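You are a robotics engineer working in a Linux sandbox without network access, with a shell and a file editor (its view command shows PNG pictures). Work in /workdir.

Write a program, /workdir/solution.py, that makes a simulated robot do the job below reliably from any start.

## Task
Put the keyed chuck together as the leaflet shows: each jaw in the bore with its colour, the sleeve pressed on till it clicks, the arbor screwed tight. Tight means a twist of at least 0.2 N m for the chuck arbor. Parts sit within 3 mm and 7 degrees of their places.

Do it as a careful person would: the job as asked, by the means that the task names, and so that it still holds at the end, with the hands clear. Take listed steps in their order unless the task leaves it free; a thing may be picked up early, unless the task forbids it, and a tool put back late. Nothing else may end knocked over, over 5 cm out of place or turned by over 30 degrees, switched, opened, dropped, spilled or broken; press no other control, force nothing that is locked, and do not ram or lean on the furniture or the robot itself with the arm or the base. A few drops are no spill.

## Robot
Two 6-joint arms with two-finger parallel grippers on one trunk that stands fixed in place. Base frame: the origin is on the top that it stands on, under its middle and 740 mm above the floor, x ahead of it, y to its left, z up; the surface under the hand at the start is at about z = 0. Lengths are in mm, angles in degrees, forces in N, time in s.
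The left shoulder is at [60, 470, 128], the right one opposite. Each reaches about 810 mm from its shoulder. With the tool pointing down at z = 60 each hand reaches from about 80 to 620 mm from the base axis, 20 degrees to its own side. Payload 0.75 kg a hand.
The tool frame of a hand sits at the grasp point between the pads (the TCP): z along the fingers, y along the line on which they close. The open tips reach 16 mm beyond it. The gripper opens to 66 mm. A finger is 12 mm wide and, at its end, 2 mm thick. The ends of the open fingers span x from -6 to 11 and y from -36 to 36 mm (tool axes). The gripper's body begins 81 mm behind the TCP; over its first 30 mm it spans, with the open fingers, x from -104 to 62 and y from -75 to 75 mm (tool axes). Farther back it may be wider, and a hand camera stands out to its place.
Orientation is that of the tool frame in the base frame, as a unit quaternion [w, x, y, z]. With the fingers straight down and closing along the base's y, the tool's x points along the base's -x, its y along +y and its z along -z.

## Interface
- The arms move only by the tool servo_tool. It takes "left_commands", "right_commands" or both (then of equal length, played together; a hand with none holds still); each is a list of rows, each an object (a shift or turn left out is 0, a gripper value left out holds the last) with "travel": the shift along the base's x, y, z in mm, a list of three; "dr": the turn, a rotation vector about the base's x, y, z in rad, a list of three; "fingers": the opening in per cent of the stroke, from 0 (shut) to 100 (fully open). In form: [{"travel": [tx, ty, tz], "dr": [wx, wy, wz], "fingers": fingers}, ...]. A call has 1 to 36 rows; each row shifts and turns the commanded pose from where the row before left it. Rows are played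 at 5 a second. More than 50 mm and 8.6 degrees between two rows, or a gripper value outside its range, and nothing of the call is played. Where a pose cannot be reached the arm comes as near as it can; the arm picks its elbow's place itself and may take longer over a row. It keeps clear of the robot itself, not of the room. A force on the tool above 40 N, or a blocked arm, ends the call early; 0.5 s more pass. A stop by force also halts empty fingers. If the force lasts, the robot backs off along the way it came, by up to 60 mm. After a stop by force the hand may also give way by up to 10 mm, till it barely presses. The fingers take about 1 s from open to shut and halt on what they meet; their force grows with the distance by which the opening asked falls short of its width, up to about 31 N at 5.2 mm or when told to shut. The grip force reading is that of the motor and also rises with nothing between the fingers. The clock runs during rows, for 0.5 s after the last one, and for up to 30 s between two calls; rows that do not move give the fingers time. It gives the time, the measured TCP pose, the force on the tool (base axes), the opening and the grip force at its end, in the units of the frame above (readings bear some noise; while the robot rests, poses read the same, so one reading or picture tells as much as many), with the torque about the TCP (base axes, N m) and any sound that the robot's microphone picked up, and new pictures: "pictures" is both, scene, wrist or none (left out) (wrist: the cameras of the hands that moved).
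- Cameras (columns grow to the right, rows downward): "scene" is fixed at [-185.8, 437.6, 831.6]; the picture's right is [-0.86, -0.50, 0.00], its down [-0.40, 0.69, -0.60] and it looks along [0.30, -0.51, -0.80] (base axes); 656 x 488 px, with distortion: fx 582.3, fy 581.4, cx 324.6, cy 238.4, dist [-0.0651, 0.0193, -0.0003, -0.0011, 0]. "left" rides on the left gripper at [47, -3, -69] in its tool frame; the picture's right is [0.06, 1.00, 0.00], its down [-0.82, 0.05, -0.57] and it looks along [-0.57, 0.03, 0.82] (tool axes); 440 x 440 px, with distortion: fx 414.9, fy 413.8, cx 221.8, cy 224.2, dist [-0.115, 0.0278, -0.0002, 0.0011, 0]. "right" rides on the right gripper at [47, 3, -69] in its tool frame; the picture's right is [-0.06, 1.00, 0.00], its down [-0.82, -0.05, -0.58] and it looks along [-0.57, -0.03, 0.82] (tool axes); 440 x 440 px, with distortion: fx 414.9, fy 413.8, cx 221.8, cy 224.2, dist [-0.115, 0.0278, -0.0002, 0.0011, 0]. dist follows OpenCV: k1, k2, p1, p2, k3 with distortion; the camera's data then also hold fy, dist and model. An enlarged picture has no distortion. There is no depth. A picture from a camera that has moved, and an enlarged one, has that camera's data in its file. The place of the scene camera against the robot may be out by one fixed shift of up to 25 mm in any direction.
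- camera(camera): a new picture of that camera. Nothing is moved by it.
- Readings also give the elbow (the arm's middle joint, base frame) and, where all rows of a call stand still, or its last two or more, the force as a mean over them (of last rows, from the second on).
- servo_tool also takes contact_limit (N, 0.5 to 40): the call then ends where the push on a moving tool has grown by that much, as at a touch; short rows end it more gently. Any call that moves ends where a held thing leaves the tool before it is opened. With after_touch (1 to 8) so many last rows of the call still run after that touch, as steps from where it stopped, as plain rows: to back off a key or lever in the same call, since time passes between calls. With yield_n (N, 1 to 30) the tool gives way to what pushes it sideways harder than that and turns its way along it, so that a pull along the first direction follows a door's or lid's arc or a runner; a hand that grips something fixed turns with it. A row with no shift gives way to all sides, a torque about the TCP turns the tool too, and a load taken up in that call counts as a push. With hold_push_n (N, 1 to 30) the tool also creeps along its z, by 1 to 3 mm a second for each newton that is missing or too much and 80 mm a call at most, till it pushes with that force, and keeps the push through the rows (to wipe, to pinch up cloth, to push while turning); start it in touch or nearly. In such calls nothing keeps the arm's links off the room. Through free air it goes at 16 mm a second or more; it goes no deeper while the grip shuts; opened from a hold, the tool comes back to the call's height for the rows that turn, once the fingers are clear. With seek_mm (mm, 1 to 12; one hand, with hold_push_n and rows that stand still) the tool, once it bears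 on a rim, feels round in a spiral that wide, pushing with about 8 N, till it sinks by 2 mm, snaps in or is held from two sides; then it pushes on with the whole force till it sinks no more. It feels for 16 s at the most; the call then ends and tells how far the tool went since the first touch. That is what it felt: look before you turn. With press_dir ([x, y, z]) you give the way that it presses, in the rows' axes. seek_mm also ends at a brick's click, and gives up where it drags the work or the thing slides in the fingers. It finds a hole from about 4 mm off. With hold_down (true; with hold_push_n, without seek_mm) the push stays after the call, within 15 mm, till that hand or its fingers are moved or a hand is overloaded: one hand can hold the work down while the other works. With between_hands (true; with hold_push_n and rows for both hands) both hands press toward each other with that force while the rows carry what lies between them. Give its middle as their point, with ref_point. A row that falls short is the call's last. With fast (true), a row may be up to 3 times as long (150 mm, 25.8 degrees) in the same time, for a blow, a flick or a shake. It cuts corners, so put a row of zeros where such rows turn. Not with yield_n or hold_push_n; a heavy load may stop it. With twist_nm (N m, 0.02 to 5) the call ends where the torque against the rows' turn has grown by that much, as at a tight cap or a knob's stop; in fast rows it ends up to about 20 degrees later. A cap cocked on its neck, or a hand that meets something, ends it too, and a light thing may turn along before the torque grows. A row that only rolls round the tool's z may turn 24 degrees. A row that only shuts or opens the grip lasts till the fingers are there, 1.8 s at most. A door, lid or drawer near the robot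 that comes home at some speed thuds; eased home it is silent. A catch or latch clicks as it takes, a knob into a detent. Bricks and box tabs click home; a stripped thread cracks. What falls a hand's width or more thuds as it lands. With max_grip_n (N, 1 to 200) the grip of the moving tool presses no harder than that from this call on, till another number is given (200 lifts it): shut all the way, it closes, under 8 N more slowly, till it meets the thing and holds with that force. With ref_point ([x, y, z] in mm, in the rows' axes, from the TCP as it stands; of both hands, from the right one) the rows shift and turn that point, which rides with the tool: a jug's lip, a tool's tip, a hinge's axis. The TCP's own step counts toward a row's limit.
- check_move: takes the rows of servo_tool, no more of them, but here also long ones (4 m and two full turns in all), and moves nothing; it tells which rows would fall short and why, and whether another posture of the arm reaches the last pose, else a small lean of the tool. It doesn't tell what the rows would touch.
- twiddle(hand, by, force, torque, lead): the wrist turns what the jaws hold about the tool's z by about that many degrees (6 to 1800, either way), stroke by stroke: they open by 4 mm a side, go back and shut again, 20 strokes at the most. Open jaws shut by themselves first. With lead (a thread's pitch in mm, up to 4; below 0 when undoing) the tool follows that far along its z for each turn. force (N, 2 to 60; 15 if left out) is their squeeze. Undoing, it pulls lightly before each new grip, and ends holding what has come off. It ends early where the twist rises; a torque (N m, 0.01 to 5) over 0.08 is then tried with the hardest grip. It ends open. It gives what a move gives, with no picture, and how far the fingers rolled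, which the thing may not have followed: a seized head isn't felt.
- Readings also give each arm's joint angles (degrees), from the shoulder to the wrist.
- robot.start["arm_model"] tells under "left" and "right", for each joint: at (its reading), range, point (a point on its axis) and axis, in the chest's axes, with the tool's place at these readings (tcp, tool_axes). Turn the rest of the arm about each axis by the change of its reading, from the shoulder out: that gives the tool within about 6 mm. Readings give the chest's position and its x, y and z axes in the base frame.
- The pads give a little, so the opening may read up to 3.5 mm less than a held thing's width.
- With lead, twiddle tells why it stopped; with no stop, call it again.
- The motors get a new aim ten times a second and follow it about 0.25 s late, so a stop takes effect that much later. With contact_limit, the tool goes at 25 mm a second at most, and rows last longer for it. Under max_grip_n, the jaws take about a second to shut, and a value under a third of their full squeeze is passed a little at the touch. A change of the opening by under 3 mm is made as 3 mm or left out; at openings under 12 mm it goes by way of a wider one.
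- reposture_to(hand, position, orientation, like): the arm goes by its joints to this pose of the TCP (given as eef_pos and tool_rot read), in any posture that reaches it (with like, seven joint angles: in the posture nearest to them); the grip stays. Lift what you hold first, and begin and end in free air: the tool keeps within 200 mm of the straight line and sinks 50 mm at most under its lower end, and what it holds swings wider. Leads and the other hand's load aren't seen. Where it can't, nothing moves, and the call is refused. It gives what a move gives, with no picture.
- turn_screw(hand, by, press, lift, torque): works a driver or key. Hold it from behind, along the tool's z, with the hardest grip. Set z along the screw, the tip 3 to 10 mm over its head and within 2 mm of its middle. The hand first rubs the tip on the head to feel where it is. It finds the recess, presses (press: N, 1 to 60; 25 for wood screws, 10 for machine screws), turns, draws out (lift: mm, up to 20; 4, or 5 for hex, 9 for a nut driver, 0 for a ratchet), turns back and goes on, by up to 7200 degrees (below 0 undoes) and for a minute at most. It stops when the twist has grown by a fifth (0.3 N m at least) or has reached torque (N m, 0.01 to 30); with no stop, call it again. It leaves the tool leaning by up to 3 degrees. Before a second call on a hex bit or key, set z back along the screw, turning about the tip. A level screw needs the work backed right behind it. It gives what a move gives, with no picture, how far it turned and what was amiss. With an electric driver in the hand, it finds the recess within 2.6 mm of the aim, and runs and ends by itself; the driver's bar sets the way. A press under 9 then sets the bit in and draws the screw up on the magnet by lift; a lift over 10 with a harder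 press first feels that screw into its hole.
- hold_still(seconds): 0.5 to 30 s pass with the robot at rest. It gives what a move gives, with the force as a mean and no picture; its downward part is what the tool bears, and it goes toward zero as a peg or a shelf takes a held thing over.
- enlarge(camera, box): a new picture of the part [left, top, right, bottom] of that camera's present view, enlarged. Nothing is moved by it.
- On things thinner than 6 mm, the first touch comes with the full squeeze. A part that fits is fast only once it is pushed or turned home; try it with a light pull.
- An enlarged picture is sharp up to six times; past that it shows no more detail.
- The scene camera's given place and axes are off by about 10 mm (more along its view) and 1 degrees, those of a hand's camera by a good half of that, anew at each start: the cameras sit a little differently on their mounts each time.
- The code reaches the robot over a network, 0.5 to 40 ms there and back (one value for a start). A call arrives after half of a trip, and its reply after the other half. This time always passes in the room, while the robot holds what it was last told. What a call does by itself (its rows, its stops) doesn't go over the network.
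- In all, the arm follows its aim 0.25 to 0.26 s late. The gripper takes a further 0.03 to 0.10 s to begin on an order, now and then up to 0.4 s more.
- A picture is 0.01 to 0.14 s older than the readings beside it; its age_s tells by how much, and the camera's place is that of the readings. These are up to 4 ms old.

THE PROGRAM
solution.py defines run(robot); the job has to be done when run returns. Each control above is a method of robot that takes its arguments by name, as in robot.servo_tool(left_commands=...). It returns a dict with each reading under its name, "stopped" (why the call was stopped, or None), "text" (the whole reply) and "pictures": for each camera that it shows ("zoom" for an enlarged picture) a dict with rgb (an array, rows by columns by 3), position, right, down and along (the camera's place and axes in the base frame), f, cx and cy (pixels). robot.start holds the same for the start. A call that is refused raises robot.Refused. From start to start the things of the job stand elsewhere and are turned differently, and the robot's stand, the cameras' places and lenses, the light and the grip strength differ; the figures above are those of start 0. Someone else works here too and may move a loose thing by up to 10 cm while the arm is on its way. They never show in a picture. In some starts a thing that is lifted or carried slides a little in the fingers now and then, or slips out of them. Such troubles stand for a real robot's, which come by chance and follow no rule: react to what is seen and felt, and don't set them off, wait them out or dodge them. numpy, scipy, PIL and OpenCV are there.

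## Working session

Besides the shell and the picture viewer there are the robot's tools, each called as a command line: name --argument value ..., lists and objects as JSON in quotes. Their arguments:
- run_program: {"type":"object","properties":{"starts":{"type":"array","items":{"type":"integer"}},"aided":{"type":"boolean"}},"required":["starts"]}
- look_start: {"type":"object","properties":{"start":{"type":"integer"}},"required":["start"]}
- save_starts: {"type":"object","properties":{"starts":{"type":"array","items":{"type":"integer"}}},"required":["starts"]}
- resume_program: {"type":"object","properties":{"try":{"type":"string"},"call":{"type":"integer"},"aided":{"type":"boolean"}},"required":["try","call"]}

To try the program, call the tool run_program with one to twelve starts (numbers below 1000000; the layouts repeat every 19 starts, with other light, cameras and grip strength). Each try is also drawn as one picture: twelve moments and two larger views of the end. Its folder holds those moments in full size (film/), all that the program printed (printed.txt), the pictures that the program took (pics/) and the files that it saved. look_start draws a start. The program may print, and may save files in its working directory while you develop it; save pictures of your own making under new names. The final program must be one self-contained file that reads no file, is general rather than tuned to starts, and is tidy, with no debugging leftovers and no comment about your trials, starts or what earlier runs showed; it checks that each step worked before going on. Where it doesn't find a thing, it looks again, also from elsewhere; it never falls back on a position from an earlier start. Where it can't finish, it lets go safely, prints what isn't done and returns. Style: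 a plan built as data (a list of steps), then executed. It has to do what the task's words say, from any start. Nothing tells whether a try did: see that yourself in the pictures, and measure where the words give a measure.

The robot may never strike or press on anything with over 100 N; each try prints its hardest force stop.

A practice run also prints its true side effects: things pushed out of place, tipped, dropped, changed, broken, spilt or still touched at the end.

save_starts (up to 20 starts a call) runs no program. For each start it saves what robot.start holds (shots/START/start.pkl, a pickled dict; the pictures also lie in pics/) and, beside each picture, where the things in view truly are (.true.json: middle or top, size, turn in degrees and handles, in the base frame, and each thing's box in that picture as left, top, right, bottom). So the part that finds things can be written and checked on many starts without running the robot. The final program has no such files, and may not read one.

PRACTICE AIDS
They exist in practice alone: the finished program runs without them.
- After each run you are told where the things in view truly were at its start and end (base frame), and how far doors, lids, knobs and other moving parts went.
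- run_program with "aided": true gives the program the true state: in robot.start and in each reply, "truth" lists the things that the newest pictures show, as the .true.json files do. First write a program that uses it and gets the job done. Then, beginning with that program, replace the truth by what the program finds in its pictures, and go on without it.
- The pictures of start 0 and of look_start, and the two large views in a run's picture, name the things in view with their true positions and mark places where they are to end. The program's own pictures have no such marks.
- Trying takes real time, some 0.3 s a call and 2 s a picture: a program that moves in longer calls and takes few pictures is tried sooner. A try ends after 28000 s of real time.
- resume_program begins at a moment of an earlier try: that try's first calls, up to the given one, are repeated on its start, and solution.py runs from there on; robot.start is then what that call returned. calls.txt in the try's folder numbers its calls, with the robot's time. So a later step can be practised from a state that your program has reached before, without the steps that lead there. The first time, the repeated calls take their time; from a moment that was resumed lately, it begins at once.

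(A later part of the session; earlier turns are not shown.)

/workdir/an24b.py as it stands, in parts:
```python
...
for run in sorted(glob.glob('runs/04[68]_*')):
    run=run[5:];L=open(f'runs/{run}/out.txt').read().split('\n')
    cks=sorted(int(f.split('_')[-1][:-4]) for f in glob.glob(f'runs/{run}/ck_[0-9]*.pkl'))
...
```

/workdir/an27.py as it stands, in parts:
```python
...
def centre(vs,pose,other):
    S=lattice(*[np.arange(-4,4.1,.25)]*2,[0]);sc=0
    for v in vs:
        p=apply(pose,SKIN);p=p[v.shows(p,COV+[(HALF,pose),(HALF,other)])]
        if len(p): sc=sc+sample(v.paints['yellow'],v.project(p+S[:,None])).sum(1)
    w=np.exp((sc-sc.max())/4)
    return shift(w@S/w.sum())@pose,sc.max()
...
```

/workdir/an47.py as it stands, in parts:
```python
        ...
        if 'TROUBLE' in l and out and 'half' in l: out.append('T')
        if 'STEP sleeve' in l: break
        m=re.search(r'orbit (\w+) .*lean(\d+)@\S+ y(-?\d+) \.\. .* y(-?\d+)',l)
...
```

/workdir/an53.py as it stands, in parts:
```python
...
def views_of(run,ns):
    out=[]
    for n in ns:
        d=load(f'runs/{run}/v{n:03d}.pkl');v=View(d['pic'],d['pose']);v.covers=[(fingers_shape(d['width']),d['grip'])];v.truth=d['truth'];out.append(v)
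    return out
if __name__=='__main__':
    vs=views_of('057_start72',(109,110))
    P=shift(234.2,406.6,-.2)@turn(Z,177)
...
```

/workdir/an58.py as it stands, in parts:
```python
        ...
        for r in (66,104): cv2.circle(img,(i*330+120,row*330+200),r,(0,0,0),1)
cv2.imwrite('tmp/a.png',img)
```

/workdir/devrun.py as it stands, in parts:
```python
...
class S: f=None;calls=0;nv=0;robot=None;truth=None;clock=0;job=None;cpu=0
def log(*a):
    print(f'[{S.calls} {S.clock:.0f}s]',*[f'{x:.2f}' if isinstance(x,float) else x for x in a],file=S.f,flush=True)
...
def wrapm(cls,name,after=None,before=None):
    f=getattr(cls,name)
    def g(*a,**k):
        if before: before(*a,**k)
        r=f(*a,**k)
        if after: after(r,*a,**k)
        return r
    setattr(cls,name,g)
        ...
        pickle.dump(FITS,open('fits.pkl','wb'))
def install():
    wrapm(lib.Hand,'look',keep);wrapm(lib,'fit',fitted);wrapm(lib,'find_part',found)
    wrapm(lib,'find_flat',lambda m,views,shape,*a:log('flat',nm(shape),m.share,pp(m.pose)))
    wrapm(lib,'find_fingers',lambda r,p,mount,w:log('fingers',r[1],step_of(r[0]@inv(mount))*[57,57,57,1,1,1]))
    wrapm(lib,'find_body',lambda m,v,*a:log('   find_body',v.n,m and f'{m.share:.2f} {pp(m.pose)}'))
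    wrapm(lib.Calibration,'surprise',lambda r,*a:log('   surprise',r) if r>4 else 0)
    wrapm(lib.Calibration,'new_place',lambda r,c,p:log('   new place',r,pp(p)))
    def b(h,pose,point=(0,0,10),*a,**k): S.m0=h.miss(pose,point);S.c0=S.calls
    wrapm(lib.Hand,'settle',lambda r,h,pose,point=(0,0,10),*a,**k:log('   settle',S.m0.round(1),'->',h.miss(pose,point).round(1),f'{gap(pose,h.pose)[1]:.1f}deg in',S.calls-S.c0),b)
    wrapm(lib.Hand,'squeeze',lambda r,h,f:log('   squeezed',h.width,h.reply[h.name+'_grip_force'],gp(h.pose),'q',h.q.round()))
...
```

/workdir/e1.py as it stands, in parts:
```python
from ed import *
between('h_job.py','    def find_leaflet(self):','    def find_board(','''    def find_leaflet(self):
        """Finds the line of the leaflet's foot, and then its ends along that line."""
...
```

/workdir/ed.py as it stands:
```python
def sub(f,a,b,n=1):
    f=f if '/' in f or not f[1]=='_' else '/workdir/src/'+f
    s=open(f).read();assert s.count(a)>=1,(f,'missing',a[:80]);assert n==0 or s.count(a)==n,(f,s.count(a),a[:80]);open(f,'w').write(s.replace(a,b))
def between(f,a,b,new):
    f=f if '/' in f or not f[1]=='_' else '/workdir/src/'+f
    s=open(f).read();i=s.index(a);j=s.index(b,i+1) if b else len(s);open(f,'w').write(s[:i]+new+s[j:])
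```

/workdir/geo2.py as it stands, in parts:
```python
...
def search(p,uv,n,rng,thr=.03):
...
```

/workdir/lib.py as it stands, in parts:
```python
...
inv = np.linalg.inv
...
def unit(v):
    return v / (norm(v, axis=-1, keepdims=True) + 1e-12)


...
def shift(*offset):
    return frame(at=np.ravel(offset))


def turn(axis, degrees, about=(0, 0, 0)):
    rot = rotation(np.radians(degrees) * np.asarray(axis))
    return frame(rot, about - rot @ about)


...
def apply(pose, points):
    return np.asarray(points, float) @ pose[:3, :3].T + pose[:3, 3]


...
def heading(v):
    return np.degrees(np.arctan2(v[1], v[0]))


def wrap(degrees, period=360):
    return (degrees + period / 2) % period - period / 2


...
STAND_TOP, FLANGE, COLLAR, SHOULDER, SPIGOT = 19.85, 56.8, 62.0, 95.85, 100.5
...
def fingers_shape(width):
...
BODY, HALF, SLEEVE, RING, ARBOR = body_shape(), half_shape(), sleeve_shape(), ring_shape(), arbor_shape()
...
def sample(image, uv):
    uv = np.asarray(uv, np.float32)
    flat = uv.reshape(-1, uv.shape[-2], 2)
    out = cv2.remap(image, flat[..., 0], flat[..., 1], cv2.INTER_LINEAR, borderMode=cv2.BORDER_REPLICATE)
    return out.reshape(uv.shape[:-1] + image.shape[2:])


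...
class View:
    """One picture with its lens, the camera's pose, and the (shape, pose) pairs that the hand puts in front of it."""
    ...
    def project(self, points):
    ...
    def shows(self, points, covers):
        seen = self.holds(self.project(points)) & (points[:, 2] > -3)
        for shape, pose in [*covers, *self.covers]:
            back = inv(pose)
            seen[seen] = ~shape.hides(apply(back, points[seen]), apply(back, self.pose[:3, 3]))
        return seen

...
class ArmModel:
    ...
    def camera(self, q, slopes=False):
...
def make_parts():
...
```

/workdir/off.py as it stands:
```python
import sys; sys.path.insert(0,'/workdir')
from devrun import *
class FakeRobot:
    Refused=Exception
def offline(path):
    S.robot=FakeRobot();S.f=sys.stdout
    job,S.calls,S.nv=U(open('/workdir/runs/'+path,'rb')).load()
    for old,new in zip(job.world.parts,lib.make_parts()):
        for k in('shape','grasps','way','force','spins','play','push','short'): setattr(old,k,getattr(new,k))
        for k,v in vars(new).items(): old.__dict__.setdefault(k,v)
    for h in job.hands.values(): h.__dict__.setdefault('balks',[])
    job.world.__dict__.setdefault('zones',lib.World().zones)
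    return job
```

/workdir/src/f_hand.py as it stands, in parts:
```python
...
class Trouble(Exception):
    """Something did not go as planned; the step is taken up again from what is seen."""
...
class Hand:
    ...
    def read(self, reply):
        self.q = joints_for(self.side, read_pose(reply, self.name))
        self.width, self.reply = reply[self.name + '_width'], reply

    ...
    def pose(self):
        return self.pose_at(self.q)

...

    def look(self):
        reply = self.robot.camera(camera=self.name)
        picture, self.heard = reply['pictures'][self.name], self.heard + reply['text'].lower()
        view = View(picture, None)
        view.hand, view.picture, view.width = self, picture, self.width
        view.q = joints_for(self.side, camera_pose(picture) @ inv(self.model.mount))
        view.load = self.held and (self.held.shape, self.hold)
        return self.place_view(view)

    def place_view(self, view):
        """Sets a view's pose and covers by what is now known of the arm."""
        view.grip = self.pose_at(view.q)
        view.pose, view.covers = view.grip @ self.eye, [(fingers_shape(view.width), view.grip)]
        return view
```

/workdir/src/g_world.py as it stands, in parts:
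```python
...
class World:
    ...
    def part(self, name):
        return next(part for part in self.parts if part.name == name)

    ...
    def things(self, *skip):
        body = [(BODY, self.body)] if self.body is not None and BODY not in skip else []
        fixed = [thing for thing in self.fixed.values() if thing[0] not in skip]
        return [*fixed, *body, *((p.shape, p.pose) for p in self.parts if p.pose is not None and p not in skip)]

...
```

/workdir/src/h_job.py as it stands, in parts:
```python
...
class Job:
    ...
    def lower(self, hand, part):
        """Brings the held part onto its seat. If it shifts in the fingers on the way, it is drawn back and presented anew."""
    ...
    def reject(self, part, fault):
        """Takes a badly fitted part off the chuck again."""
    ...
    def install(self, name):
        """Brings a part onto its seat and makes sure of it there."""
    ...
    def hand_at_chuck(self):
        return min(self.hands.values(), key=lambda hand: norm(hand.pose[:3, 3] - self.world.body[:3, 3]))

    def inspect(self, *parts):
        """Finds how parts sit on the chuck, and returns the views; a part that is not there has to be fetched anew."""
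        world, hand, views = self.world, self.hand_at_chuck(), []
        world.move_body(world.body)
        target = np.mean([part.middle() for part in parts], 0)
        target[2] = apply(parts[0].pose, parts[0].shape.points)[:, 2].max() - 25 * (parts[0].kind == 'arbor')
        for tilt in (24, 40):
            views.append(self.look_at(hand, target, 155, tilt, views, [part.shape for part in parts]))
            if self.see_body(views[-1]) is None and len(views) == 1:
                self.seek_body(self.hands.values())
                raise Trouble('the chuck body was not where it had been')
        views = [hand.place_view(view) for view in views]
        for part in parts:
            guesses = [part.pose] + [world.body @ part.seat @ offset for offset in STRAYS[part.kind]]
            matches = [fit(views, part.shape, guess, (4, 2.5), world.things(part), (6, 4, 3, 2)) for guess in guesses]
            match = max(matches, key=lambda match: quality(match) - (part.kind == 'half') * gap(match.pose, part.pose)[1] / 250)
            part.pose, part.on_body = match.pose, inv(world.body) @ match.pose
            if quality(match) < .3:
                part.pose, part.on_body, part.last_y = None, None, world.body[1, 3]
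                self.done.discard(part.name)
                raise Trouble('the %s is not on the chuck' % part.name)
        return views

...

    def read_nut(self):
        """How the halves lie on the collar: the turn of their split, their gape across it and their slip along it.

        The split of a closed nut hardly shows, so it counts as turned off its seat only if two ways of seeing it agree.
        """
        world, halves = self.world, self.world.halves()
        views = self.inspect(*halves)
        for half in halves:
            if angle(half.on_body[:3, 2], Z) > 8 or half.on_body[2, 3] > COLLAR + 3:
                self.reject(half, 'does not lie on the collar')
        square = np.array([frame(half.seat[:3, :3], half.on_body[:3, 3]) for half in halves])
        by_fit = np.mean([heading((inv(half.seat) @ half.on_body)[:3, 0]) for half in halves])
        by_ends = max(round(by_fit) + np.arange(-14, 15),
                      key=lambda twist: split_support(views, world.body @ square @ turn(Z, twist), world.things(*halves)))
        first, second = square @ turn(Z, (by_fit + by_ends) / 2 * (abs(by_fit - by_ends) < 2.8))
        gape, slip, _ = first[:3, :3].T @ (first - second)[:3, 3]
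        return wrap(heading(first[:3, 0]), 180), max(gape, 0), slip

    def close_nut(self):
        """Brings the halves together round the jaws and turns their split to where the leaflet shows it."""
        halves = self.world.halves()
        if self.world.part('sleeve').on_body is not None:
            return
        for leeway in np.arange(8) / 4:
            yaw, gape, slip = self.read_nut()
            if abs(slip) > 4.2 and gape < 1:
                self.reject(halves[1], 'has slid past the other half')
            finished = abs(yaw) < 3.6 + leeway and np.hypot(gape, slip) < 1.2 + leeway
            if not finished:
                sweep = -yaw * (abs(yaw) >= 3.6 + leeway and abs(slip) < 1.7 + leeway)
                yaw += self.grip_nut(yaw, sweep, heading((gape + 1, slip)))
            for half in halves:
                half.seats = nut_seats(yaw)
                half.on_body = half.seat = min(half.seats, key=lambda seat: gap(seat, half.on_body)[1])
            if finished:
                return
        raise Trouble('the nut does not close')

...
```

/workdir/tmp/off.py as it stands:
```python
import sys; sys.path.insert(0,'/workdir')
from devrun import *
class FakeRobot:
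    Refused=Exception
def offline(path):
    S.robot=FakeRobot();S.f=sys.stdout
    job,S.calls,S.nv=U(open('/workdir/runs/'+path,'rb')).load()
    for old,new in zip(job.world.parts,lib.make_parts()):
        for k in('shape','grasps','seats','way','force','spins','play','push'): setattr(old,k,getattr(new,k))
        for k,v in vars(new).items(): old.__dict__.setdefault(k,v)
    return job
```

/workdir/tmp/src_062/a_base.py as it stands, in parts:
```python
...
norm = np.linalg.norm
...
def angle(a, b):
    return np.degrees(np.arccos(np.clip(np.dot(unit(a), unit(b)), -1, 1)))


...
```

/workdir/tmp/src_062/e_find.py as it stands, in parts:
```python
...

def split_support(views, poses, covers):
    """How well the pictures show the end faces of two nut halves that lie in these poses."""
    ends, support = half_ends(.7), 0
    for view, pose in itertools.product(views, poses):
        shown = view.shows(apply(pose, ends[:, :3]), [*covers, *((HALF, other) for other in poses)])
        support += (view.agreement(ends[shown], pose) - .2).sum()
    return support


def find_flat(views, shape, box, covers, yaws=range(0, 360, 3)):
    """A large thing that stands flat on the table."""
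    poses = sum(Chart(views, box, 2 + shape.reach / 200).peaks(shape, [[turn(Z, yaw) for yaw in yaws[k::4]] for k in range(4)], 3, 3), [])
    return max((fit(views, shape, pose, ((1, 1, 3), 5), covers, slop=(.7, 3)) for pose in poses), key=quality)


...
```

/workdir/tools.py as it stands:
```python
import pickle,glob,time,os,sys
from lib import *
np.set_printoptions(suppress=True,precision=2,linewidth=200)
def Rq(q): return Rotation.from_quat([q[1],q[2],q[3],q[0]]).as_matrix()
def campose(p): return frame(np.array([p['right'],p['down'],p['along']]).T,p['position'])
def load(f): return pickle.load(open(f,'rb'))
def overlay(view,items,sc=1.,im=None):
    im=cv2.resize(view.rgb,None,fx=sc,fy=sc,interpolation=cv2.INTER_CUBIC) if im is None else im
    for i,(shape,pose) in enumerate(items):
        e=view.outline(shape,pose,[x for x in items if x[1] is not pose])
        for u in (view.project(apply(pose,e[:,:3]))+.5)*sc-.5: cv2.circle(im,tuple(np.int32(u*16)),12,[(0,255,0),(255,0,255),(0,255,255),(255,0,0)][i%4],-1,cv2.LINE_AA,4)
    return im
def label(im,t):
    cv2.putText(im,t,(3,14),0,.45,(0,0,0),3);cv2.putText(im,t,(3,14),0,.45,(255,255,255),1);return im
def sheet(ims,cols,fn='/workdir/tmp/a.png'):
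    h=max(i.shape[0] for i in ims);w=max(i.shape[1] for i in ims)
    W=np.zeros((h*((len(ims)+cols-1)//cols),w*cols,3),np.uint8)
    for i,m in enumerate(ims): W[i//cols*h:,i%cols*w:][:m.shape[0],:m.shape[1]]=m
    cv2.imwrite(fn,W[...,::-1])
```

```bash
cd /workdir; awk '/STEP closing/{f=1} /STEP sleeve/{f=0} f' runs/057_start72/out.txt | grep "fit inspect" | tail -1 | cut -c1-100; cat show.py; cat > an63.py <<'E'
from off import *
import cv2
def crops(run,ns):
    out=[]
    for n in ns:
        v=pickle.load(open(f'runs/{run}/v{n:03d}.pkl','rb'));im=v['pic']['rgb']
        out.append(cv2.resize(im[110:330,110:330],None,fx=3,fy=3,interpolation=cv2.INTER_CUBIC)[...,::-1])
    return np.hstack(out)
rows=[]
for run in ('057_start72','057_start73'):
    t=open(f'runs/{run}/out.txt').read();t=t[t.index('STEP closing'):t.index('STEP sleeve')]
    ns=eval(re.findall(r'fit inspect HALF v(\[.*?\])',t)[-1]);print(ns)
    rows.append(crops(run,ns))
cv2.imwrite('tmp/a.png',np.vstack(rows))
E
python an63.py
```

```text
[482 1095s]    fit inspect HALF v[149, 150] sh0.13 p0.03 n241 d[-1.2 -0.3 -1.3] r[-1.  -0.7 -2. ]
"show.py run n n n : views with the fits laid over; suffix z = zoom on fit, r = raw"
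from tools import *
import lib,glob
run='/workdir/runs/'+sys.argv[1] if os.path.exists('/workdir/runs/'+sys.argv[1]) else glob.glob('/workdir/runs/'+sys.argv[1]+'*')[0]
F=load(run+'/fits.pkl') if os.path.exists(run+'/fits.pkl') else [];ims=[]
for a in sys.argv[2:]:
    n=int(a.rstrip('zr'));d=load(f'{run}/v{n:03d}.pkl');v=View(d['pic'],d['pose']);v.covers=[(fingers_shape(d['width']),d['grip'])]
    it={}
    for k,s,p,w in F:
        if k==n: it[s if s not in('JAW','HALF') else s+w+str((p[:3,3]/8).round())]=(jaw_shape('red') if s=='JAW' else getattr(lib,s),v.pose@p)
    it=list(it.values());sc=2.5 if 'z' in a else 1
    im=overlay(v,[] if 'r' in a else it,sc)
    if 'z' in a:
        small=sorted(it,key=lambda x:x[0].reach)
        u=v.project(apply(small[0][1],small[0][0].middle)) if it else np.array([220,220]);u=np.int32(np.clip(u*sc-220,0,440*sc-440));im=im[u[1]:u[1]+440,u[0]:u[0]+440].copy()
    ims.append(label(im,a))
sheet(ims,min(len(ims),3))
[149, 150]
[90, 91]
```

View /workdir/tmp/a.png

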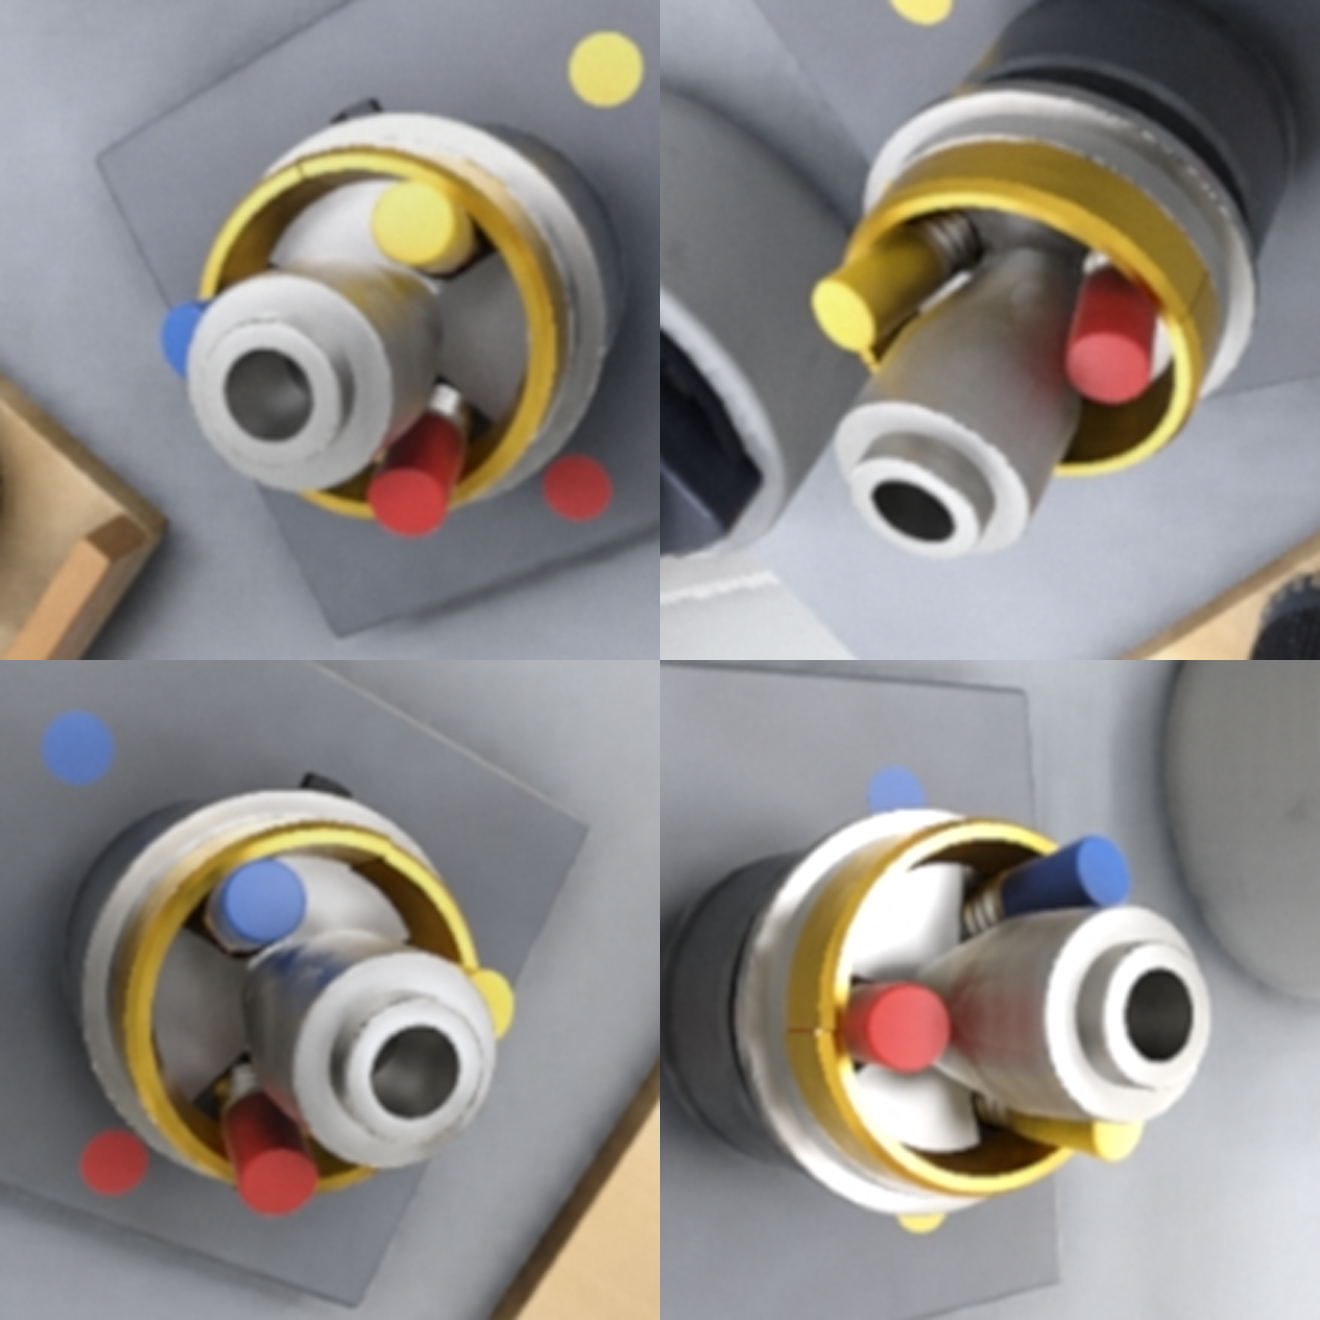

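```bash
cd /workdir; sed -n 1,135p src/c_vision.py; sed -n 55,72p src/e_find.py; grep -n "def half_shape" -B12 -A14 src/b_shapes.py
```

```text
# ---------------------------------------------------------------- pictures


def sample(image, uv):
    uv = np.asarray(uv, np.float32)
    flat = uv.reshape(-1, uv.shape[-2], 2)
    out = cv2.remap(image, flat[..., 0], flat[..., 1], cv2.INTER_LINEAR, borderMode=cv2.BORDER_REPLICATE)
    return out.reshape(uv.shape[:-1] + image.shape[2:])


def ramp(value, low, high):
    return np.clip((value - low) / (high - low), 0, 1)


def facing(tone, blur):
    """For eight directions, how clearly an edge lies across it within about `blur` pixels."""
    tone = cv2.GaussianBlur(tone, (0, 0), max(.5, blur / 4))
    gx, gy = (cv2.Sobel(tone, -1, *order) / 8 for order in ((1, 0), (0, 1)))
    xx, xy, yy = (gx * gx).sum(2), (gx * gy).sum(2), (gy * gy).sum(2)
    slopes = [np.sqrt(np.abs(xx * c * c + 2 * xy * c * s + yy * s * s))
              for c, s in np.float32([(np.cos(a), np.sin(a)) for a in np.arange(8) * np.pi / 8])]
    disc, maps = cv2.getStructuringElement(cv2.MORPH_ELLIPSE, (2 * int(blur / 2) + 1,) * 2), []
    for k, across in enumerate(slopes):
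        clear = np.clip((across - 1.5 * slopes[k - 4] - .004) / (across + .02), 0, 1)
        maps.append(cv2.GaussianBlur(cv2.dilate(clear, disc), (0, 0), max(.4, blur / 3)))
    return np.array(maps) - .7 * np.mean(maps, 0)


def direction_bins(normal):
    return np.int32(np.round(np.arctan2(normal[..., 1], normal[..., 0]) / (np.pi / 8))) % 8


class View:
    """One picture with its lens, the camera's pose, and the (shape, pose) pairs that the hand puts in front of it."""

    def __init__(self, picture, pose):
        self.rgb, self.pose, self.covers = np.asarray(picture['rgb']), pose, []
        self.size = np.array(self.rgb.shape[1::-1])
        self.focal = np.array([picture['f'], picture.get('fy', picture['f'])])
        self.centre = np.array([picture['cx'], picture['cy']])
        self.dist = np.array(picture.get('dist', [0] * 5), float)
        self.tone = cv2.GaussianBlur(np.log(self.rgb.astype(np.float32) + 25), (0, 0), .7)

    def paints(self):
        """For each paint, how much each pixel looks like it (up to 1; below 0 for a wrong colour)."""
        red, green, blue = self.tone.transpose(2, 0, 1)
        warm, gold = red - green, green - blue
        plain = (np.abs(warm) < .12) & (np.abs(gold + .03) < .14) & (self.rgb.max(2) < 245) & (green > 4.5)
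        warm, gold = (chroma - np.float32(np.median(np.r_[chroma[plain], np.zeros(2000)])) for chroma in (warm, gold))
        hues = {'red': ramp(warm - np.abs(gold), .1, .28), 'yellow': ramp(gold - 1.2 * np.abs(warm - .05), .28, .48),
                'blue': ramp(-warm - gold, .2, .36) * ramp(blue, 4.4, 4.7)}
        return {**{name: 2 * hue - sum(hues.values()) for name, hue in hues.items()},
                'grey': ramp(np.abs(warm + gold - .05), .38, .24), 'dark': ramp(green, 4.9, 4.5)}

    def facing(self):
        return facing(self.tone, 3)

    def finger_edges(self):
        fingers, grip = self.covers[0]
        return self.project(apply(grip, fingers.curves[:, :3]))

    def project(self, points):
        points = (points - self.pose[:3, 3]) @ self.pose[:3, :3]
        x = np.clip(points[..., :2] / np.maximum(points[..., 2:], 1), -1.5, 1.5)
        k1, k2, p1, p2, _ = self.dist
        a, b = x[..., :1], x[..., 1:]
        r2 = a * a + b * b
        x = x * (1 + k1 * r2 + k2 * r2 ** 2) + np.concatenate(
            [2 * p1 * a * b + p2 * (r2 + 2 * a * a), p1 * (r2 + 2 * b * b) + 2 * p2 * a * b], -1)
        return x * self.focal + self.centre

    def ray(self, uv):
        x = cv2.undistortPoints(np.reshape((uv - self.centre) / self.focal, (1, 1, 2)), np.eye(3), self.dist)
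        return self.pose[:3, :3] @ unit(np.r_[x.ravel(), 1])

    def at_height(self, uv, z):
        way = self.ray(uv)
        return self.pose[:3, 3] + way * (z - self.pose[2, 3]) / min(way[2], -.05)

    def blobs(self, paint, least, most):
        count, _, stats, centres = cv2.connectedComponentsWithStats(np.uint8(self.paints[paint] > .5))
        return [centres[k] for k in range(1, count) if least <= stats[k, cv2.CC_STAT_AREA] <= most]

    def holds(self, uv, margin=3):
        return ((uv > margin) & (uv < self.size - 1 - margin)).all(-1)

    def shows(self, points, covers):
        seen = self.holds(self.project(points)) & (points[:, 2] > -3)
        for shape, pose in [*covers, *self.covers]:
            back = inv(pose)
            seen[seen] = ~shape.hides(apply(back, points[seen]), apply(back, self.pose[:3, 3]))
        return seen

    def outline(self, shape, pose, covers=()):
        """The shape's edges that this picture should show; covers are (shape, pose) pairs that may hide it."""
        edges = shape.edges(apply(inv(pose), self.pose[:3, 3]))
        return edges[self.shows(apply(pose, edges[:, :3]), [(shape, pose), *covers])]

    def normals(self, edges, pose):
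        edges = placed(pose, edges)
        uv = self.project(edges[:, :3])
        along = unit(self.project(edges[:, :3] + .01 * edges[:, 3:]) - uv)
        return uv, np.c_[-along[:, 1], along[:, 0]]

    def nearest_edges(self, uv, normal, reach):
        """Offset along each normal to the likeliest edge within reach pixels, and that edge's contrast."""
        steps = np.arange(-reach - 1, reach + 1.01, .5)
        grid = uv[:, None] + normal[:, None] * steps[:, None]
        along = np.c_[normal[:, 1], -normal[:, 0]][:, None]
        tone = sum(sample(self.tone, grid + k * along) for k in (-2, -1, 0, 1, 2)) / 5
        slope = norm(tone[:, 2:] - tone[:, :-2], axis=2)
        a, b, c, steps = slope[:, :-2], slope[:, 1:-1], slope[:, 2:], steps[2:-2]
        merit = np.sqrt(np.minimum(b, .4)) * (b >= a) * (b >= c) * np.exp(-1.5 * (steps / reach) ** 2)
        best = np.arange(len(uv)), merit.argmax(1)
        fine = .25 * (a[best] - c[best]) / np.minimum(a[best] - 2 * b[best] + c[best], -1e-6)
        return steps[best[1]] + np.clip(fine, -.5, .5), b[best] * (merit[best] > 0)

    def pull(self, edges, pose, reach):
        """Normal equations for the step (in the shape's frame) that lays its edges on the picture's."""
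        if len(edges) < 4:
            return np.zeros((6, 6)), np.zeros(6)
        uv, normal = self.normals(edges, pose)
        offset, contrast = self.nearest_edges(uv, normal, reach)
        points = apply(pose, edges[:, :3])
        slope = np.stack([((self.project(points + .01 * axis) - uv) * normal).sum(1) / .01 for axis in pose[:3, :3].T], 1)
        jacobian = np.c_[np.cross(edges[:, :3], slope), slope]
        weight = ramp(contrast, .02, .06) / (1 + (3 * offset / reach) ** 2) / reach ** 2
        return jacobian.T * weight @ jacobian, jacobian.T * weight @ offset

    def slide(self, shape, pose, pixels, covers=(), scales=(1,)):

def find_hold(view, shape, hold, site):
    """The likeliest pose of a held part that may have slid, or pivoted about its site, between the flat pads."""
    slides, guesses = lattice(np.arange(-14, 14.1, .7), [0], np.arange(-4, 4.)), []
    for pitch, depth in lattice(range(-36, 37, 4), (-4, 4, 12, 20)):
        trial = shift(0, 0, depth) @ turn(Y, pitch, apply(hold, site)) @ hold
        edges = view.outline(shape, view.grip @ trial)
        if len(edges):
            _, normal, weights = distinct(view, edges, view.grip @ trial)
            uv = view.project(apply(view.grip, apply(trial, edges[:, :3]) + slides[:, None]))
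            u, v = np.int32(np.clip(uv + .5, 0, view.size - 1)).T
            score = weights @ (view.facing[direction_bins(normal)[:, None], v, u] - .12)
            guesses.append((score.max(), shift(slides[score.argmax()]) @ trial))
    guesses.sort(key=lambda guess: -guess[0])
    holds = [fit_hold(view, shape, guess, spread=((.3, 6, .3), (3, .5, 3))) for _, guess in guesses[:12]]
    return fit_hold(view, shape, max([hold, *holds], key=functools.partial(evidence, view, shape)))


161-    skin = {colour: rings((2, 54), (4.5, 51), (4.5, 47), (4.5, 42)), 'grey': rings((4.5, 34), (4.5, 28))}
162-    return Shape(curves, walls, [solid], (0, 0, 27), 28, skin)
163-
164-
165-NUT_PROFILE, NUT_SPAN = [(19.4, 0), (24.5, 0), (24.5, 8.3), (23.6, 10), (21.9, 10)], 176.8
166-
167-
168-def half_ends(pitch):
169-    """The edges of a nut half's two end faces."""
170-    return np.vstack([placed(turn(Z, side * NUT_SPAN / 2), polygon([(r, 0, z) for r, z in NUT_PROFILE], pitch)) for side in (1, -1)])
171-
172-
173:def half_shape():
174-    curves = [circle(r, z, span=NUT_SPAN, pitch=pitch) for (r, z), pitch in zip(NUT_PROFILE, (1.8, 1.8, 2.5, 3.5, 1.8))]
175-    skin = {'yellow': rings((22.7, 10), (22, 0), (24.5, 4), (20.6, 4.8), span=170, pitch=4)}
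176-    return Shape([*curves, half_ends(1)], [(24.5, 0, 24.5, 8.3)], [Lathe(NUT_PROFILE, .6)], (12.5, 0, 5), 28, skin)
177-
178-
179-def sleeve_shape():
180-    curves = [circle(27.2, 37.9, pitch=3), circle(26.25, 39, pitch=3), circle(12.4, 39, pitch=1.5), circle(27.2, 0, pitch=6),
181-              circle(24.9, 0, pitch=6)]
182-    solid = Lathe([(24.9, 0), (27.3, 0), (27.3, 37.9), (26.25, 39), (12.4, 39), (12.4, 36), (24.9, 36)])
183-    skin = {'grey': rings((16, 39), (23, 39), pitch=8), 'dark': rings((27.3, 12), (27.3, 26), pitch=10)}
184-    return Shape(curves, [(27.4, 5, 27.4, 37)], [solid], (0, 0, 19.5), 34, skin)
185-
186-
187-def ring_shape():
```

```bash
cd /workdir; cat > nutdata.py <<'E'
from off import *
from lib import *
import glob
data=[]
for d in sorted(glob.glob('runs/0[56]*')):
    if not os.path.exists(d+'/fits.pkl'): continue
    L=open(d+'/out.txt').read().split('\n');F=None
    for i,l in enumerate(L):
        if ' NUT ' not in l or 'true [' not in L[i-1]: continue
        F=F or load(d+'/fits.pkl')
        ns=eval(re.search(r'v(\[.*?\])',next(x for x in L[i::-1] if 'fit inspect' in x)).group(1))
        est=[]
        for x in L[i-2:i]:
            m=re.search(r'\[([-\d. ]+)\] t(\d+)@(-?\d+) x(-?\d+) true',x);est.append(shift(np.array(m.group(1).split(),float))@turn(Z,float(m.group(4))))
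        vs=[load(f'{d}/v{n:03d}.pkl') for n in ns]
        bodies=[[p for k,s,p,w in F if k==n and s=='BODY'] for n in ns]
        if not all(bodies): continue
        tru=[(np.array(a.split(),float),float(b)) for a,b in re.findall(r'\[([-\d. ]+)\] y(-?\d+)',L[i-1].split('true')[1])]
        data.append(dict(run=d,vs=vs,bodies=[b[-1] for b in bodies],est=est,tru=tru,nut=[float(x) for x in l.split('NUT')[1].split()]))
pickle.dump(data,open('tmp/nutdata.pkl','wb'));print(len(data))
E
python nutdata.py; cat > an64.py <<'E'
from off import *
from lib import *
data=pickle.load(open('tmp/nutdata.pkl','rb'))
jaws=[(p.shape,p.seats[0]) for p in make_parts()[:3]]
PROF=np.array([*((24.5,0,z) for z in np.arange(1,8.1,.5)),*((r,0,10) for r in (22.2,22.6,23,23.4)),(24.05,0,9.15),*((19.4+z/4,0,z) for z in np.arange(1,9.1,.5))])
def hairline(view,centre,az,covers,delta=1.6):
    pts=np.array([apply(centre@turn(Z,a),PROF) for a in az])
    shown=view.shows(pts.reshape(-1,3),covers).reshape(pts.shape[:2])
    tone=np.log(view.rgb[...,:2].astype(np.float32).sum(2)+50)
    uv=view.project(pts);I=sample(tone,uv)
    k=int(round(delta/.25))
    ok=shown&np.roll(shown,k,0)&np.roll(shown,-k,0)
    a,b=np.roll(I,k,0)-I,np.roll(I,-k,0)-I
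    # length of the line in pixels, per sample, across the direction of turning
    t=unit(np.roll(uv,-1,0)-uv);s=np.gradient(uv,axis=1);wgt=np.clip(np.abs(t[...,0]*s[...,1]-t[...,1]*s[...,0]),0,1.3)
    r=np.clip((a+b)/2-.5*np.abs(a-b),-.06,.1)
    return (r*ok*wgt).sum(1)
az=np.arange(0,360,.25);rows=[]
for d in data:
    ty=wrap(np.mean([wrap(y-d['nut'][0],180) for p,y in d['tru']])+d['nut'][0],180)
    if d['nut'][1]>1: continue
    c=shift(*np.mean([e[:2,3] for e in d['est']],0),COLLAR)
    tot=0
    for v,b in zip(d['vs'],d['bodies']):
        view=View(v['pic'],inv(b));view.covers=[(fingers_shape(v['width']),inv(b)@inv(v['pose'])@v['grip'])]
        ring=[(HALF,c@turn(Z,k)) for k in (0,180,90)]
        s=hairline(view,c,az,[(BODY,np.eye(4)),*jaws,*ring])
        from scipy.ndimage import maximum_filter1d,median_filter
        s=s-median_filter(s,41,mode='wrap')
        s=maximum_filter1d(s,11,mode='wrap')
        tot=tot+s[:720]+s[720:]
    y=wrap(az[:720]-90,180);m=np.abs(wrap(y-d['nut'][0],180))<22
    tot=cv2.GaussianBlur(tot[:,None],(0,0),3)[:,0]
    k=np.flatnonzero(m)[tot[m].argmax()];second=tot[m&(np.abs(wrap(y-y[k],180))>4)].max()
    print(d['run'][5:],'nut',d['nut'],'true',ty,'line',y[k],'err',round(wrap(y[k]-ty,180),1),'s',round(tot[k],2),round(second,2))
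E
python an64.py
```

```text
52
050_start46 nut [0.14, 0.03, -0.5] true 0.5 line 0.5 err 0.0 s 3.86 0.68
050_start50 nut [-0.22, 0.0, 0.44] true 1.0 line -0.25 err -1.2 s 2.08 0.51
050_start51 nut [0.49, 0.0, -0.76] true 0.0 line -3.25 err -3.2 s 1.31 0.7
050_start52 nut [1.01, 0.0, 0.47] true -0.5 line 0.5 err 1.0 s 2.04 0.37
050_start55 nut [28.71, 0.29, 0.05] true 30.0 line 29.75 err -0.2 s 3.24 0.28
050_start55 nut [0.0, 0.0, 0.19] true 5.0 line 4.75 err -0.2 s 0.66 0.32
050_start56 nut [0.0, 0.0, 0.5] true -2.5 line 8.75 err 11.2 s 1.59 1.09
050_start57 nut [-1.65, 0.0, 0.79] true -1.0000000000000142 line -0.25 err 0.8 s 0.84 0.49
054_start38 nut [0.28, 0.0, -0.17] true 2.5 line 4.0 err 1.5 s 0.87 0.59
056_start62 nut [1.2, 0.0, 1.76] true -2.5 line 0.5 err 3.0 s 1.08 0.41
056_start62 nut [1.2, 0.0, -0.1] true -1.5 line -0.5 err 1.0 s 1.17 0.36
056_start64 nut [-0.91, 0.0, 0.62] true 0.0 line 0.25 err 0.2 s 2.84 0.51
056_start65 nut [-1.77, 0.0, -0.07] true -3.000000000000014 line 0.25 err 3.3 s 0.98 0.94
056_start66 nut [-0.38, 0.0, -0.2] true -2.0 line -2.5 err -0.5 s 3.23 0.84
056_start67 nut [-0.07, 0.62, 0.48] true 0.5 line -0.5 err -1.0 s 1.19 0.58
056_start68 nut [0.44, 0.0, -0.48] true 0.5 line 0.25 err -0.2 s 4.59 0.82
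056_start69 nut [-0.1, 0.0, 0.11] true 0.0 line -0.75 err -0.8 s 3.98 0.33
056_start71 nut [-1.94, 0.0, -0.41] true 0.0 line -0.5 err -0.5 s 1.89 0.5
057_start63 nut [-15.7, 0.0, -0.32] true -15.0 line -28.5 err -13.5 s 0.89 0.69
057_start63 nut [0.0, 0.0, 0.18] true 1.0 line 0.0 err -1.0 s 0.72 0.38
057_start64 nut [0.0, 0.0, -0.47] true 0.0 line -0.75 err -0.8 s 1.77 0.53
057_start70 nut [-0.64, 0.0, 0.06] true -3.0 line -2.75 err 0.2 s 2.1 0.59
057_start72 nut [0.0, 0.0, 0.44] true -6.5 line -9.0 err -2.5 s 1.46 0.29
057_start73 nut [-15.0, 0.0, -0.77] true -13.0 line -14.5 err -1.5 s 0.66 0.43
057_start73 nut [1.28, 0.0, -0.6] true 2.0 line 1.0 err -1.0 s 1.01 0.34
057_start75 nut [-0.53, 0.0, -0.31] true 0.0 line 0.25 err 0.2 s 1.31 1.02
057_start76 nut [-1.59, 0.0, 0.32] true -0.9999999999999858 line -1.25 err -0.3 s 1.11 0.32
061_start74 nut [-0.09, 0.44, 1.07] true 0.0 line -1.25 err -1.2 s 0.93 0.64
062_start74 nut [-2.04, 0.0, -0.16] true -3.500000000000014 line -3.0 err 0.5 s 2.11 0.42
```

```bash
cd /workdir; grep -n "enlarge" *.py | head -5; python - <<'E'
from off import *
from lib import *
import glob
for f in ('runs/009_start12/half0.pkl','runs/009_start12/half0z.pkl'):
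    d=load(f);p=d.get('pic',d);print({k:(v if k!='rgb' else v.shape) for k,v in p.items() if k not in('truth','reply','text')})
data=pickle.load(open('tmp/nutdata.pkl','rb'))
for d in data:
    if d['nut'][1]>.6:
        ty=wrap(np.mean([wrap(y-d['nut'][0],180) for p,y in d['tru']])+d['nut'][0],180)
        bf=np.mean([wrap(heading(e[:3,0])-ty,180) for e in d['est']])
        print(d['run'][5:],d['nut'],'true',ty,'nut err',round(wrap(d['nut'][0]-ty,180),1),'fit err',round(bf,1))
E
```

```text
dev.py:41:        r=s.robot.camera(camera=cam) if box is None else s.robot.enlarge(camera=cam,box=box)
devrun.py:17:            if k not in('camera','enlarge'):
{'position': array([ 82.4, 168. , 224.7]), 'right': array([-0.06,  1.  ,  0.03]), 'down': array([1.  , 0.06, 0.05]), 'along': array([ 0.05,  0.03, -1.  ]), 'f': 414.9, 'cx': 221.8, 'cy': 224.2, 'fy': 413.8, 'dist': array([-0.12,  0.03, -0.  ,  0.  ,  0.  ]), 'model': 'radial', 'age_s': 0.034, 'rgb': (440, 440, 3)}
{'position': array([ 82.4, 168. , 224.7]), 'right': array([-0.06,  1.  ,  0.03]), 'down': array([1.  , 0.06, 0.05]), 'along': array([ 0.05,  0.03, -1.  ]), 'f': 1028.9, 'cx': 220.9, 'cy': 221.7, 'age_s': 0.043, 'rgb': (440, 440, 3)}
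050_start50 [0.66, 2.69, 0.9] true 0.5 nut err 0.2 fit err 0.0
050_start51 [-1.97, 5.74, -0.95] true -1.4999999999999858 nut err -0.5 fit err 0.5
050_start52 [1.75, 2.54, -1.05] true 1.0 nut err 0.8 fit err 0.5
050_start56 [0.0, 3.32, 0.05] true -2.5 nut err 2.5 fit err 0.0
050_start57 [30.0, 2.39, 1.33] true 27.0 nut err 3.0 fit err -2.0
054_start38 [30.65, 1.89, -0.39] true 30.5 nut err 0.2 fit err 0.0
056_start62 [0.68, 3.62, -0.72] true -0.5 nut err 1.2 fit err 1.0
056_start64 [14.9, 2.06, 0.58] true 15.0 nut err -0.1 fit err 0.0
056_start65 [-1.49, 1.42, -0.34] true -3.0 nut err 1.5 fit err 1.0
056_start66 [31.3, 1.21, -0.74] true 30.5 nut err 0.8 fit err 0.5
056_start67 [-0.07, 0.62, 0.48] true 0.5 nut err -0.6 fit err -0.5
056_start68 [0.04, 1.97, 0.25] true 0.0 nut err 0.0 fit err 0.0
056_start69 [-0.9, 1.93, 0.55] true -0.5000000000000142 nut err -0.4 fit err 0.0
056_start71 [-3.82, 2.27, 2.77] true -1.0 nut err -2.8 fit err -4.0
057_start63 [-15.7, 4.63, 1.86] true -17.0 nut err 1.3 fit err 0.5
057_start64 [45.99, 1.83, -0.53] true 46.0 nut err -0.0 fit err 0.0
057_start70 [0.0, 5.89, 0.37] true -2.0 nut err 2.0 fit err 0.0
057_start72 [-14.75, 1.52, 0.18] true -15.0 nut err 0.2 fit err -0.5
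057_start73 [-15.0, 2.46, -1.89] true -12.5 nut err -2.5 fit err -0.5
057_start74 [45.0, 2.09, 0.4] true 44.0 nut err 1.0 fit err 1.0
057_start75 [0.22, 3.1, -0.42] true 0.5 nut err -0.3 fit err 0.0
057_start76 [31.58, 2.81, -0.12] true 31.0 nut err 0.6 fit err 0.5
061_start74 [45.0, 2.15, 0.25] true 44.0 nut err 1.0 fit err 0.5
062_start74 [0.0, 4.2, -0.39] true -3.5 nut err 3.5 fit err 4.5
```

```bash
cd /workdir; head -22 src/a_base.py; grep -n "agreement\|half_ends" src/*.py; python - <<'E'
from ed import *
between('e_find.py','def split_support','def find_flat','''def split_turn(views, ring, covers):
    """By how many degrees the hairline between two closed nut halves is turned from the ring's y; 0 unless it shows clearly."""
    profile = np.vstack([np.linspace(*face) for face in (((24.5, 0, 1), (24.5, 0, 8), 24), ((23.5, 0, 10), (22.2, 0, 10), 6),
                                                          ((21.7, 0, 9), (19.7, 0, 1), 24))])
    twists, darkness = np.arange(-22, 22.1, .25), 0
    covers = [*covers, *((HALF, ring @ turn(Z, yaw)) for yaw in (0, 90, 180, 270))]
    for view, side in itertools.product(views, (90, -90)):
        points = np.array([apply(ring @ turn(Z, side + twist), profile) for twist in twists])
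        uv, shown = view.project(points), view.shows(points.reshape(-1, 3), covers).reshape(points.shape[:2])
        across, along = unit(np.gradient(uv, axis=0)), np.gradient(uv, axis=1)
        length = np.minimum(np.abs(across[..., 0] * along[..., 1] - across[..., 1] * along[..., 0]), 1.3)
        tone = sample(np.log(view.rgb[..., :2].sum(2, dtype=np.float32) + 50), uv)
        dip = np.clip(np.minimum(tone[:-10], tone[10:]) - tone[5:-5], -.06, .15)
        line = (dip * length[5:-5] * (shown[:-10] & shown[5:-5] & shown[10:])).sum(1)
        darkness += ndimage.maximum_filter1d(line - ndimage.median_filter(line, 41), 11)
    twists, darkness = twists[5:-5], ndimage.gaussian_filter1d(darkness, 3)
    best = twists[darkness.argmax()]
    return best if darkness.max() > 2 * darkness[np.abs(twists - best) > 4].max() else 0


''')
between('h_job.py','    def read_nut','    def close_nut','''    def read_nut(self):
        """How the halves lie on the collar: the turn of their split, their gape across it and their slip along it."""
        world, halves = self.world, self.world.halves()
        close_ups = self.inspect(*halves, close_up=31)
        for half in halves:
            if angle(half.on_body[:3, 2], Z) > 8 or half.on_body[2, 3] > COLLAR + 3:
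                self.reject(half, 'does not lie on the collar')
        apart, ring = (halves[0].on_body - halves[1].on_body)[:3, 3], halves[0].seat.copy()
        ring[:2, 3] = np.mean([half.on_body[:2, 3] for half in halves], 0)
        if apart @ ring[:3, 0] > .5:
            ring = ring @ turn(Z, np.mean([heading((inv(half.seat) @ half.on_body)[:3, 0]) for half in halves]))
        else:
            ring = ring @ turn(Z, split_turn(close_ups, world.body @ ring, world.things(*halves)))
        gape, slip, _ = apart @ ring[:3, :3]
        return wrap(heading(ring[:3, 0]), 180), max(gape, 0), slip

''')
sub('h_job.py','''    def inspect(self, *parts):
        """Finds how parts sit on the chuck, and returns the views; a part that is not there has to be fetched anew."""
        world, hand, views = self.world, self.hand_at_chuck(), []
''','''    def inspect(self, *parts, close_up=0):
        """Finds how parts sit on the chuck; a part that is not there has to be fetched anew.

        It returns enlarged views of what lies within `close_up` mm of their middle.
        """
        world, hand, views, close_ups = self.world, self.hand_at_chuck(), [], []
''')
sub('h_job.py','''                raise Trouble('the chuck body was not where it had been')
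''','''                raise Trouble('the chuck body was not where it had been')
            if close_up:
                close_ups.append(hand.enlarge(views[-1], target, close_up))
''')
sub('h_job.py','''is not on the chuck' % part.name)
        return views''','''is not on the chuck' % part.name)
        return [hand.place_view(view) for view in close_ups]''')
sub('f_hand.py','''    def look(self):
        reply = self.robot.camera(camera=self.name)
        picture, self.heard = reply['pictures'][self.name], self.heard + reply['text'].lower()
        view = View(picture, None)
        view.hand, view.picture, view.width = self, picture, self.width
''','''    def look(self):
        return self.view_in(self.robot.camera(camera=self.name), self.name)

    def enlarge(self, view, point, radius):
        """An enlarged view of what lies round a point in the present one."""
        half = min(view.focal[0] * radius / norm(point - view.pose[:3, 3]), 150)
        middle = np.clip(view.project(point), half, view.size - 1 - half)
        return self.view_in(self.robot.enlarge(camera=self.name, box=np.int32([*(middle - half), *(middle + half)]).tolist()), 'zoom')

    def view_in(self, reply, name):
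        picture, self.heard = reply['pictures'][name], self.heard + reply['text'].lower()
        view = View(picture, None)
        view.hand, view.picture, view.width = self, picture, self.width
''')
sub('/workdir/devrun.py',"wrapm(lib.Hand,'look',keep);","wrapm(lib.Hand,'view_in',keep);wrapm(lib,'split_turn',split);")
sub('/workdir/devrun.py',"def install():","def split(r,views,ring,covers):\n    log('   split',float(r));pickle.dump(([(v.picture,v.pose,v.width,v.grip) for v in views],ring,S.job.world.body,S.truth),open(f'split{S.calls}.pkl','wb'))\ndef install():")
E
grep -n "ndimage\|^import\|^from" src/*.py | head -20; grep -n "view.load\|\.load" src/*.py
```

```text
"""Assembles the keyed chuck: jaws, split nut halves, sleeve, back ring and arbor.

Poses are 4 x 4 matrices, lengths are in mm and angles in degrees unless a name says otherwise.
"""
import collections
import contextlib
import copy
import functools
import itertools

import cv2
import numpy as np
from scipy.optimize import least_squares
from scipy.spatial.transform import Rotation

# ---------------------------------------------------------------- rigid motions

X, Y, Z = np.eye(3)
inv = np.linalg.inv
norm = np.linalg.norm


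src/b_shapes.py:168:def half_ends(pitch):
src/b_shapes.py:176:    return Shape([*curves, half_ends(1)], [(24.5, 0, 24.5, 8.3)], [Lathe(NUT_PROFILE, .6)], (12.5, 0, 5), 28, skin)
src/c_vision.py:153:    def agreement(self, edges, pose):
src/c_vision.py:199:    marks = np.concatenate([view.agreement(edges, pose @ motion(step)) for view, edges, step in zip(views, outlines, own)])
src/e_find.py:47:    return distinct(view, edges, pose)[2] @ (view.agreement(edges, pose) - .3) + (paint - .6).sum() / 4 if len(edges) else 0
src/e_find.py:75:    ends, support = half_ends(.7), 0
src/e_find.py:78:        support += (view.agreement(ends[shown], pose) - .2).sum()
src/a_base.py:5:import collections
src/a_base.py:6:import contextlib
src/a_base.py:7:import copy
src/a_base.py:8:import functools
src/a_base.py:9:import itertools
src/a_base.py:11:import cv2
src/a_base.py:12:import numpy as np
src/a_base.py:13:from scipy.optimize import least_squares
src/a_base.py:14:from scipy.spatial.transform import Rotation
src/e_find.py:87:        darkness += ndimage.maximum_filter1d(line - ndimage.median_filter(line, 41), 11)
src/e_find.py:88:    twists, darkness = twists[5:-5], ndimage.gaussian_filter1d(darkness, 3)
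src/f_hand.py:208:        view.load = self.held and (self.held.shape, self.hold)
src/g_world.py:417:        return np.where(allowed, world.load_room(hand, poses, width), -NEVER), np.r_[0, np.cumsum(np.abs(np.diff(path, axis=0)).max(1))]
src/h_job.py:163:        free = (world.load_room(hand, poses, hand.width) > 9) & (hand.margin(hand.joints(poses)) > 0)
```

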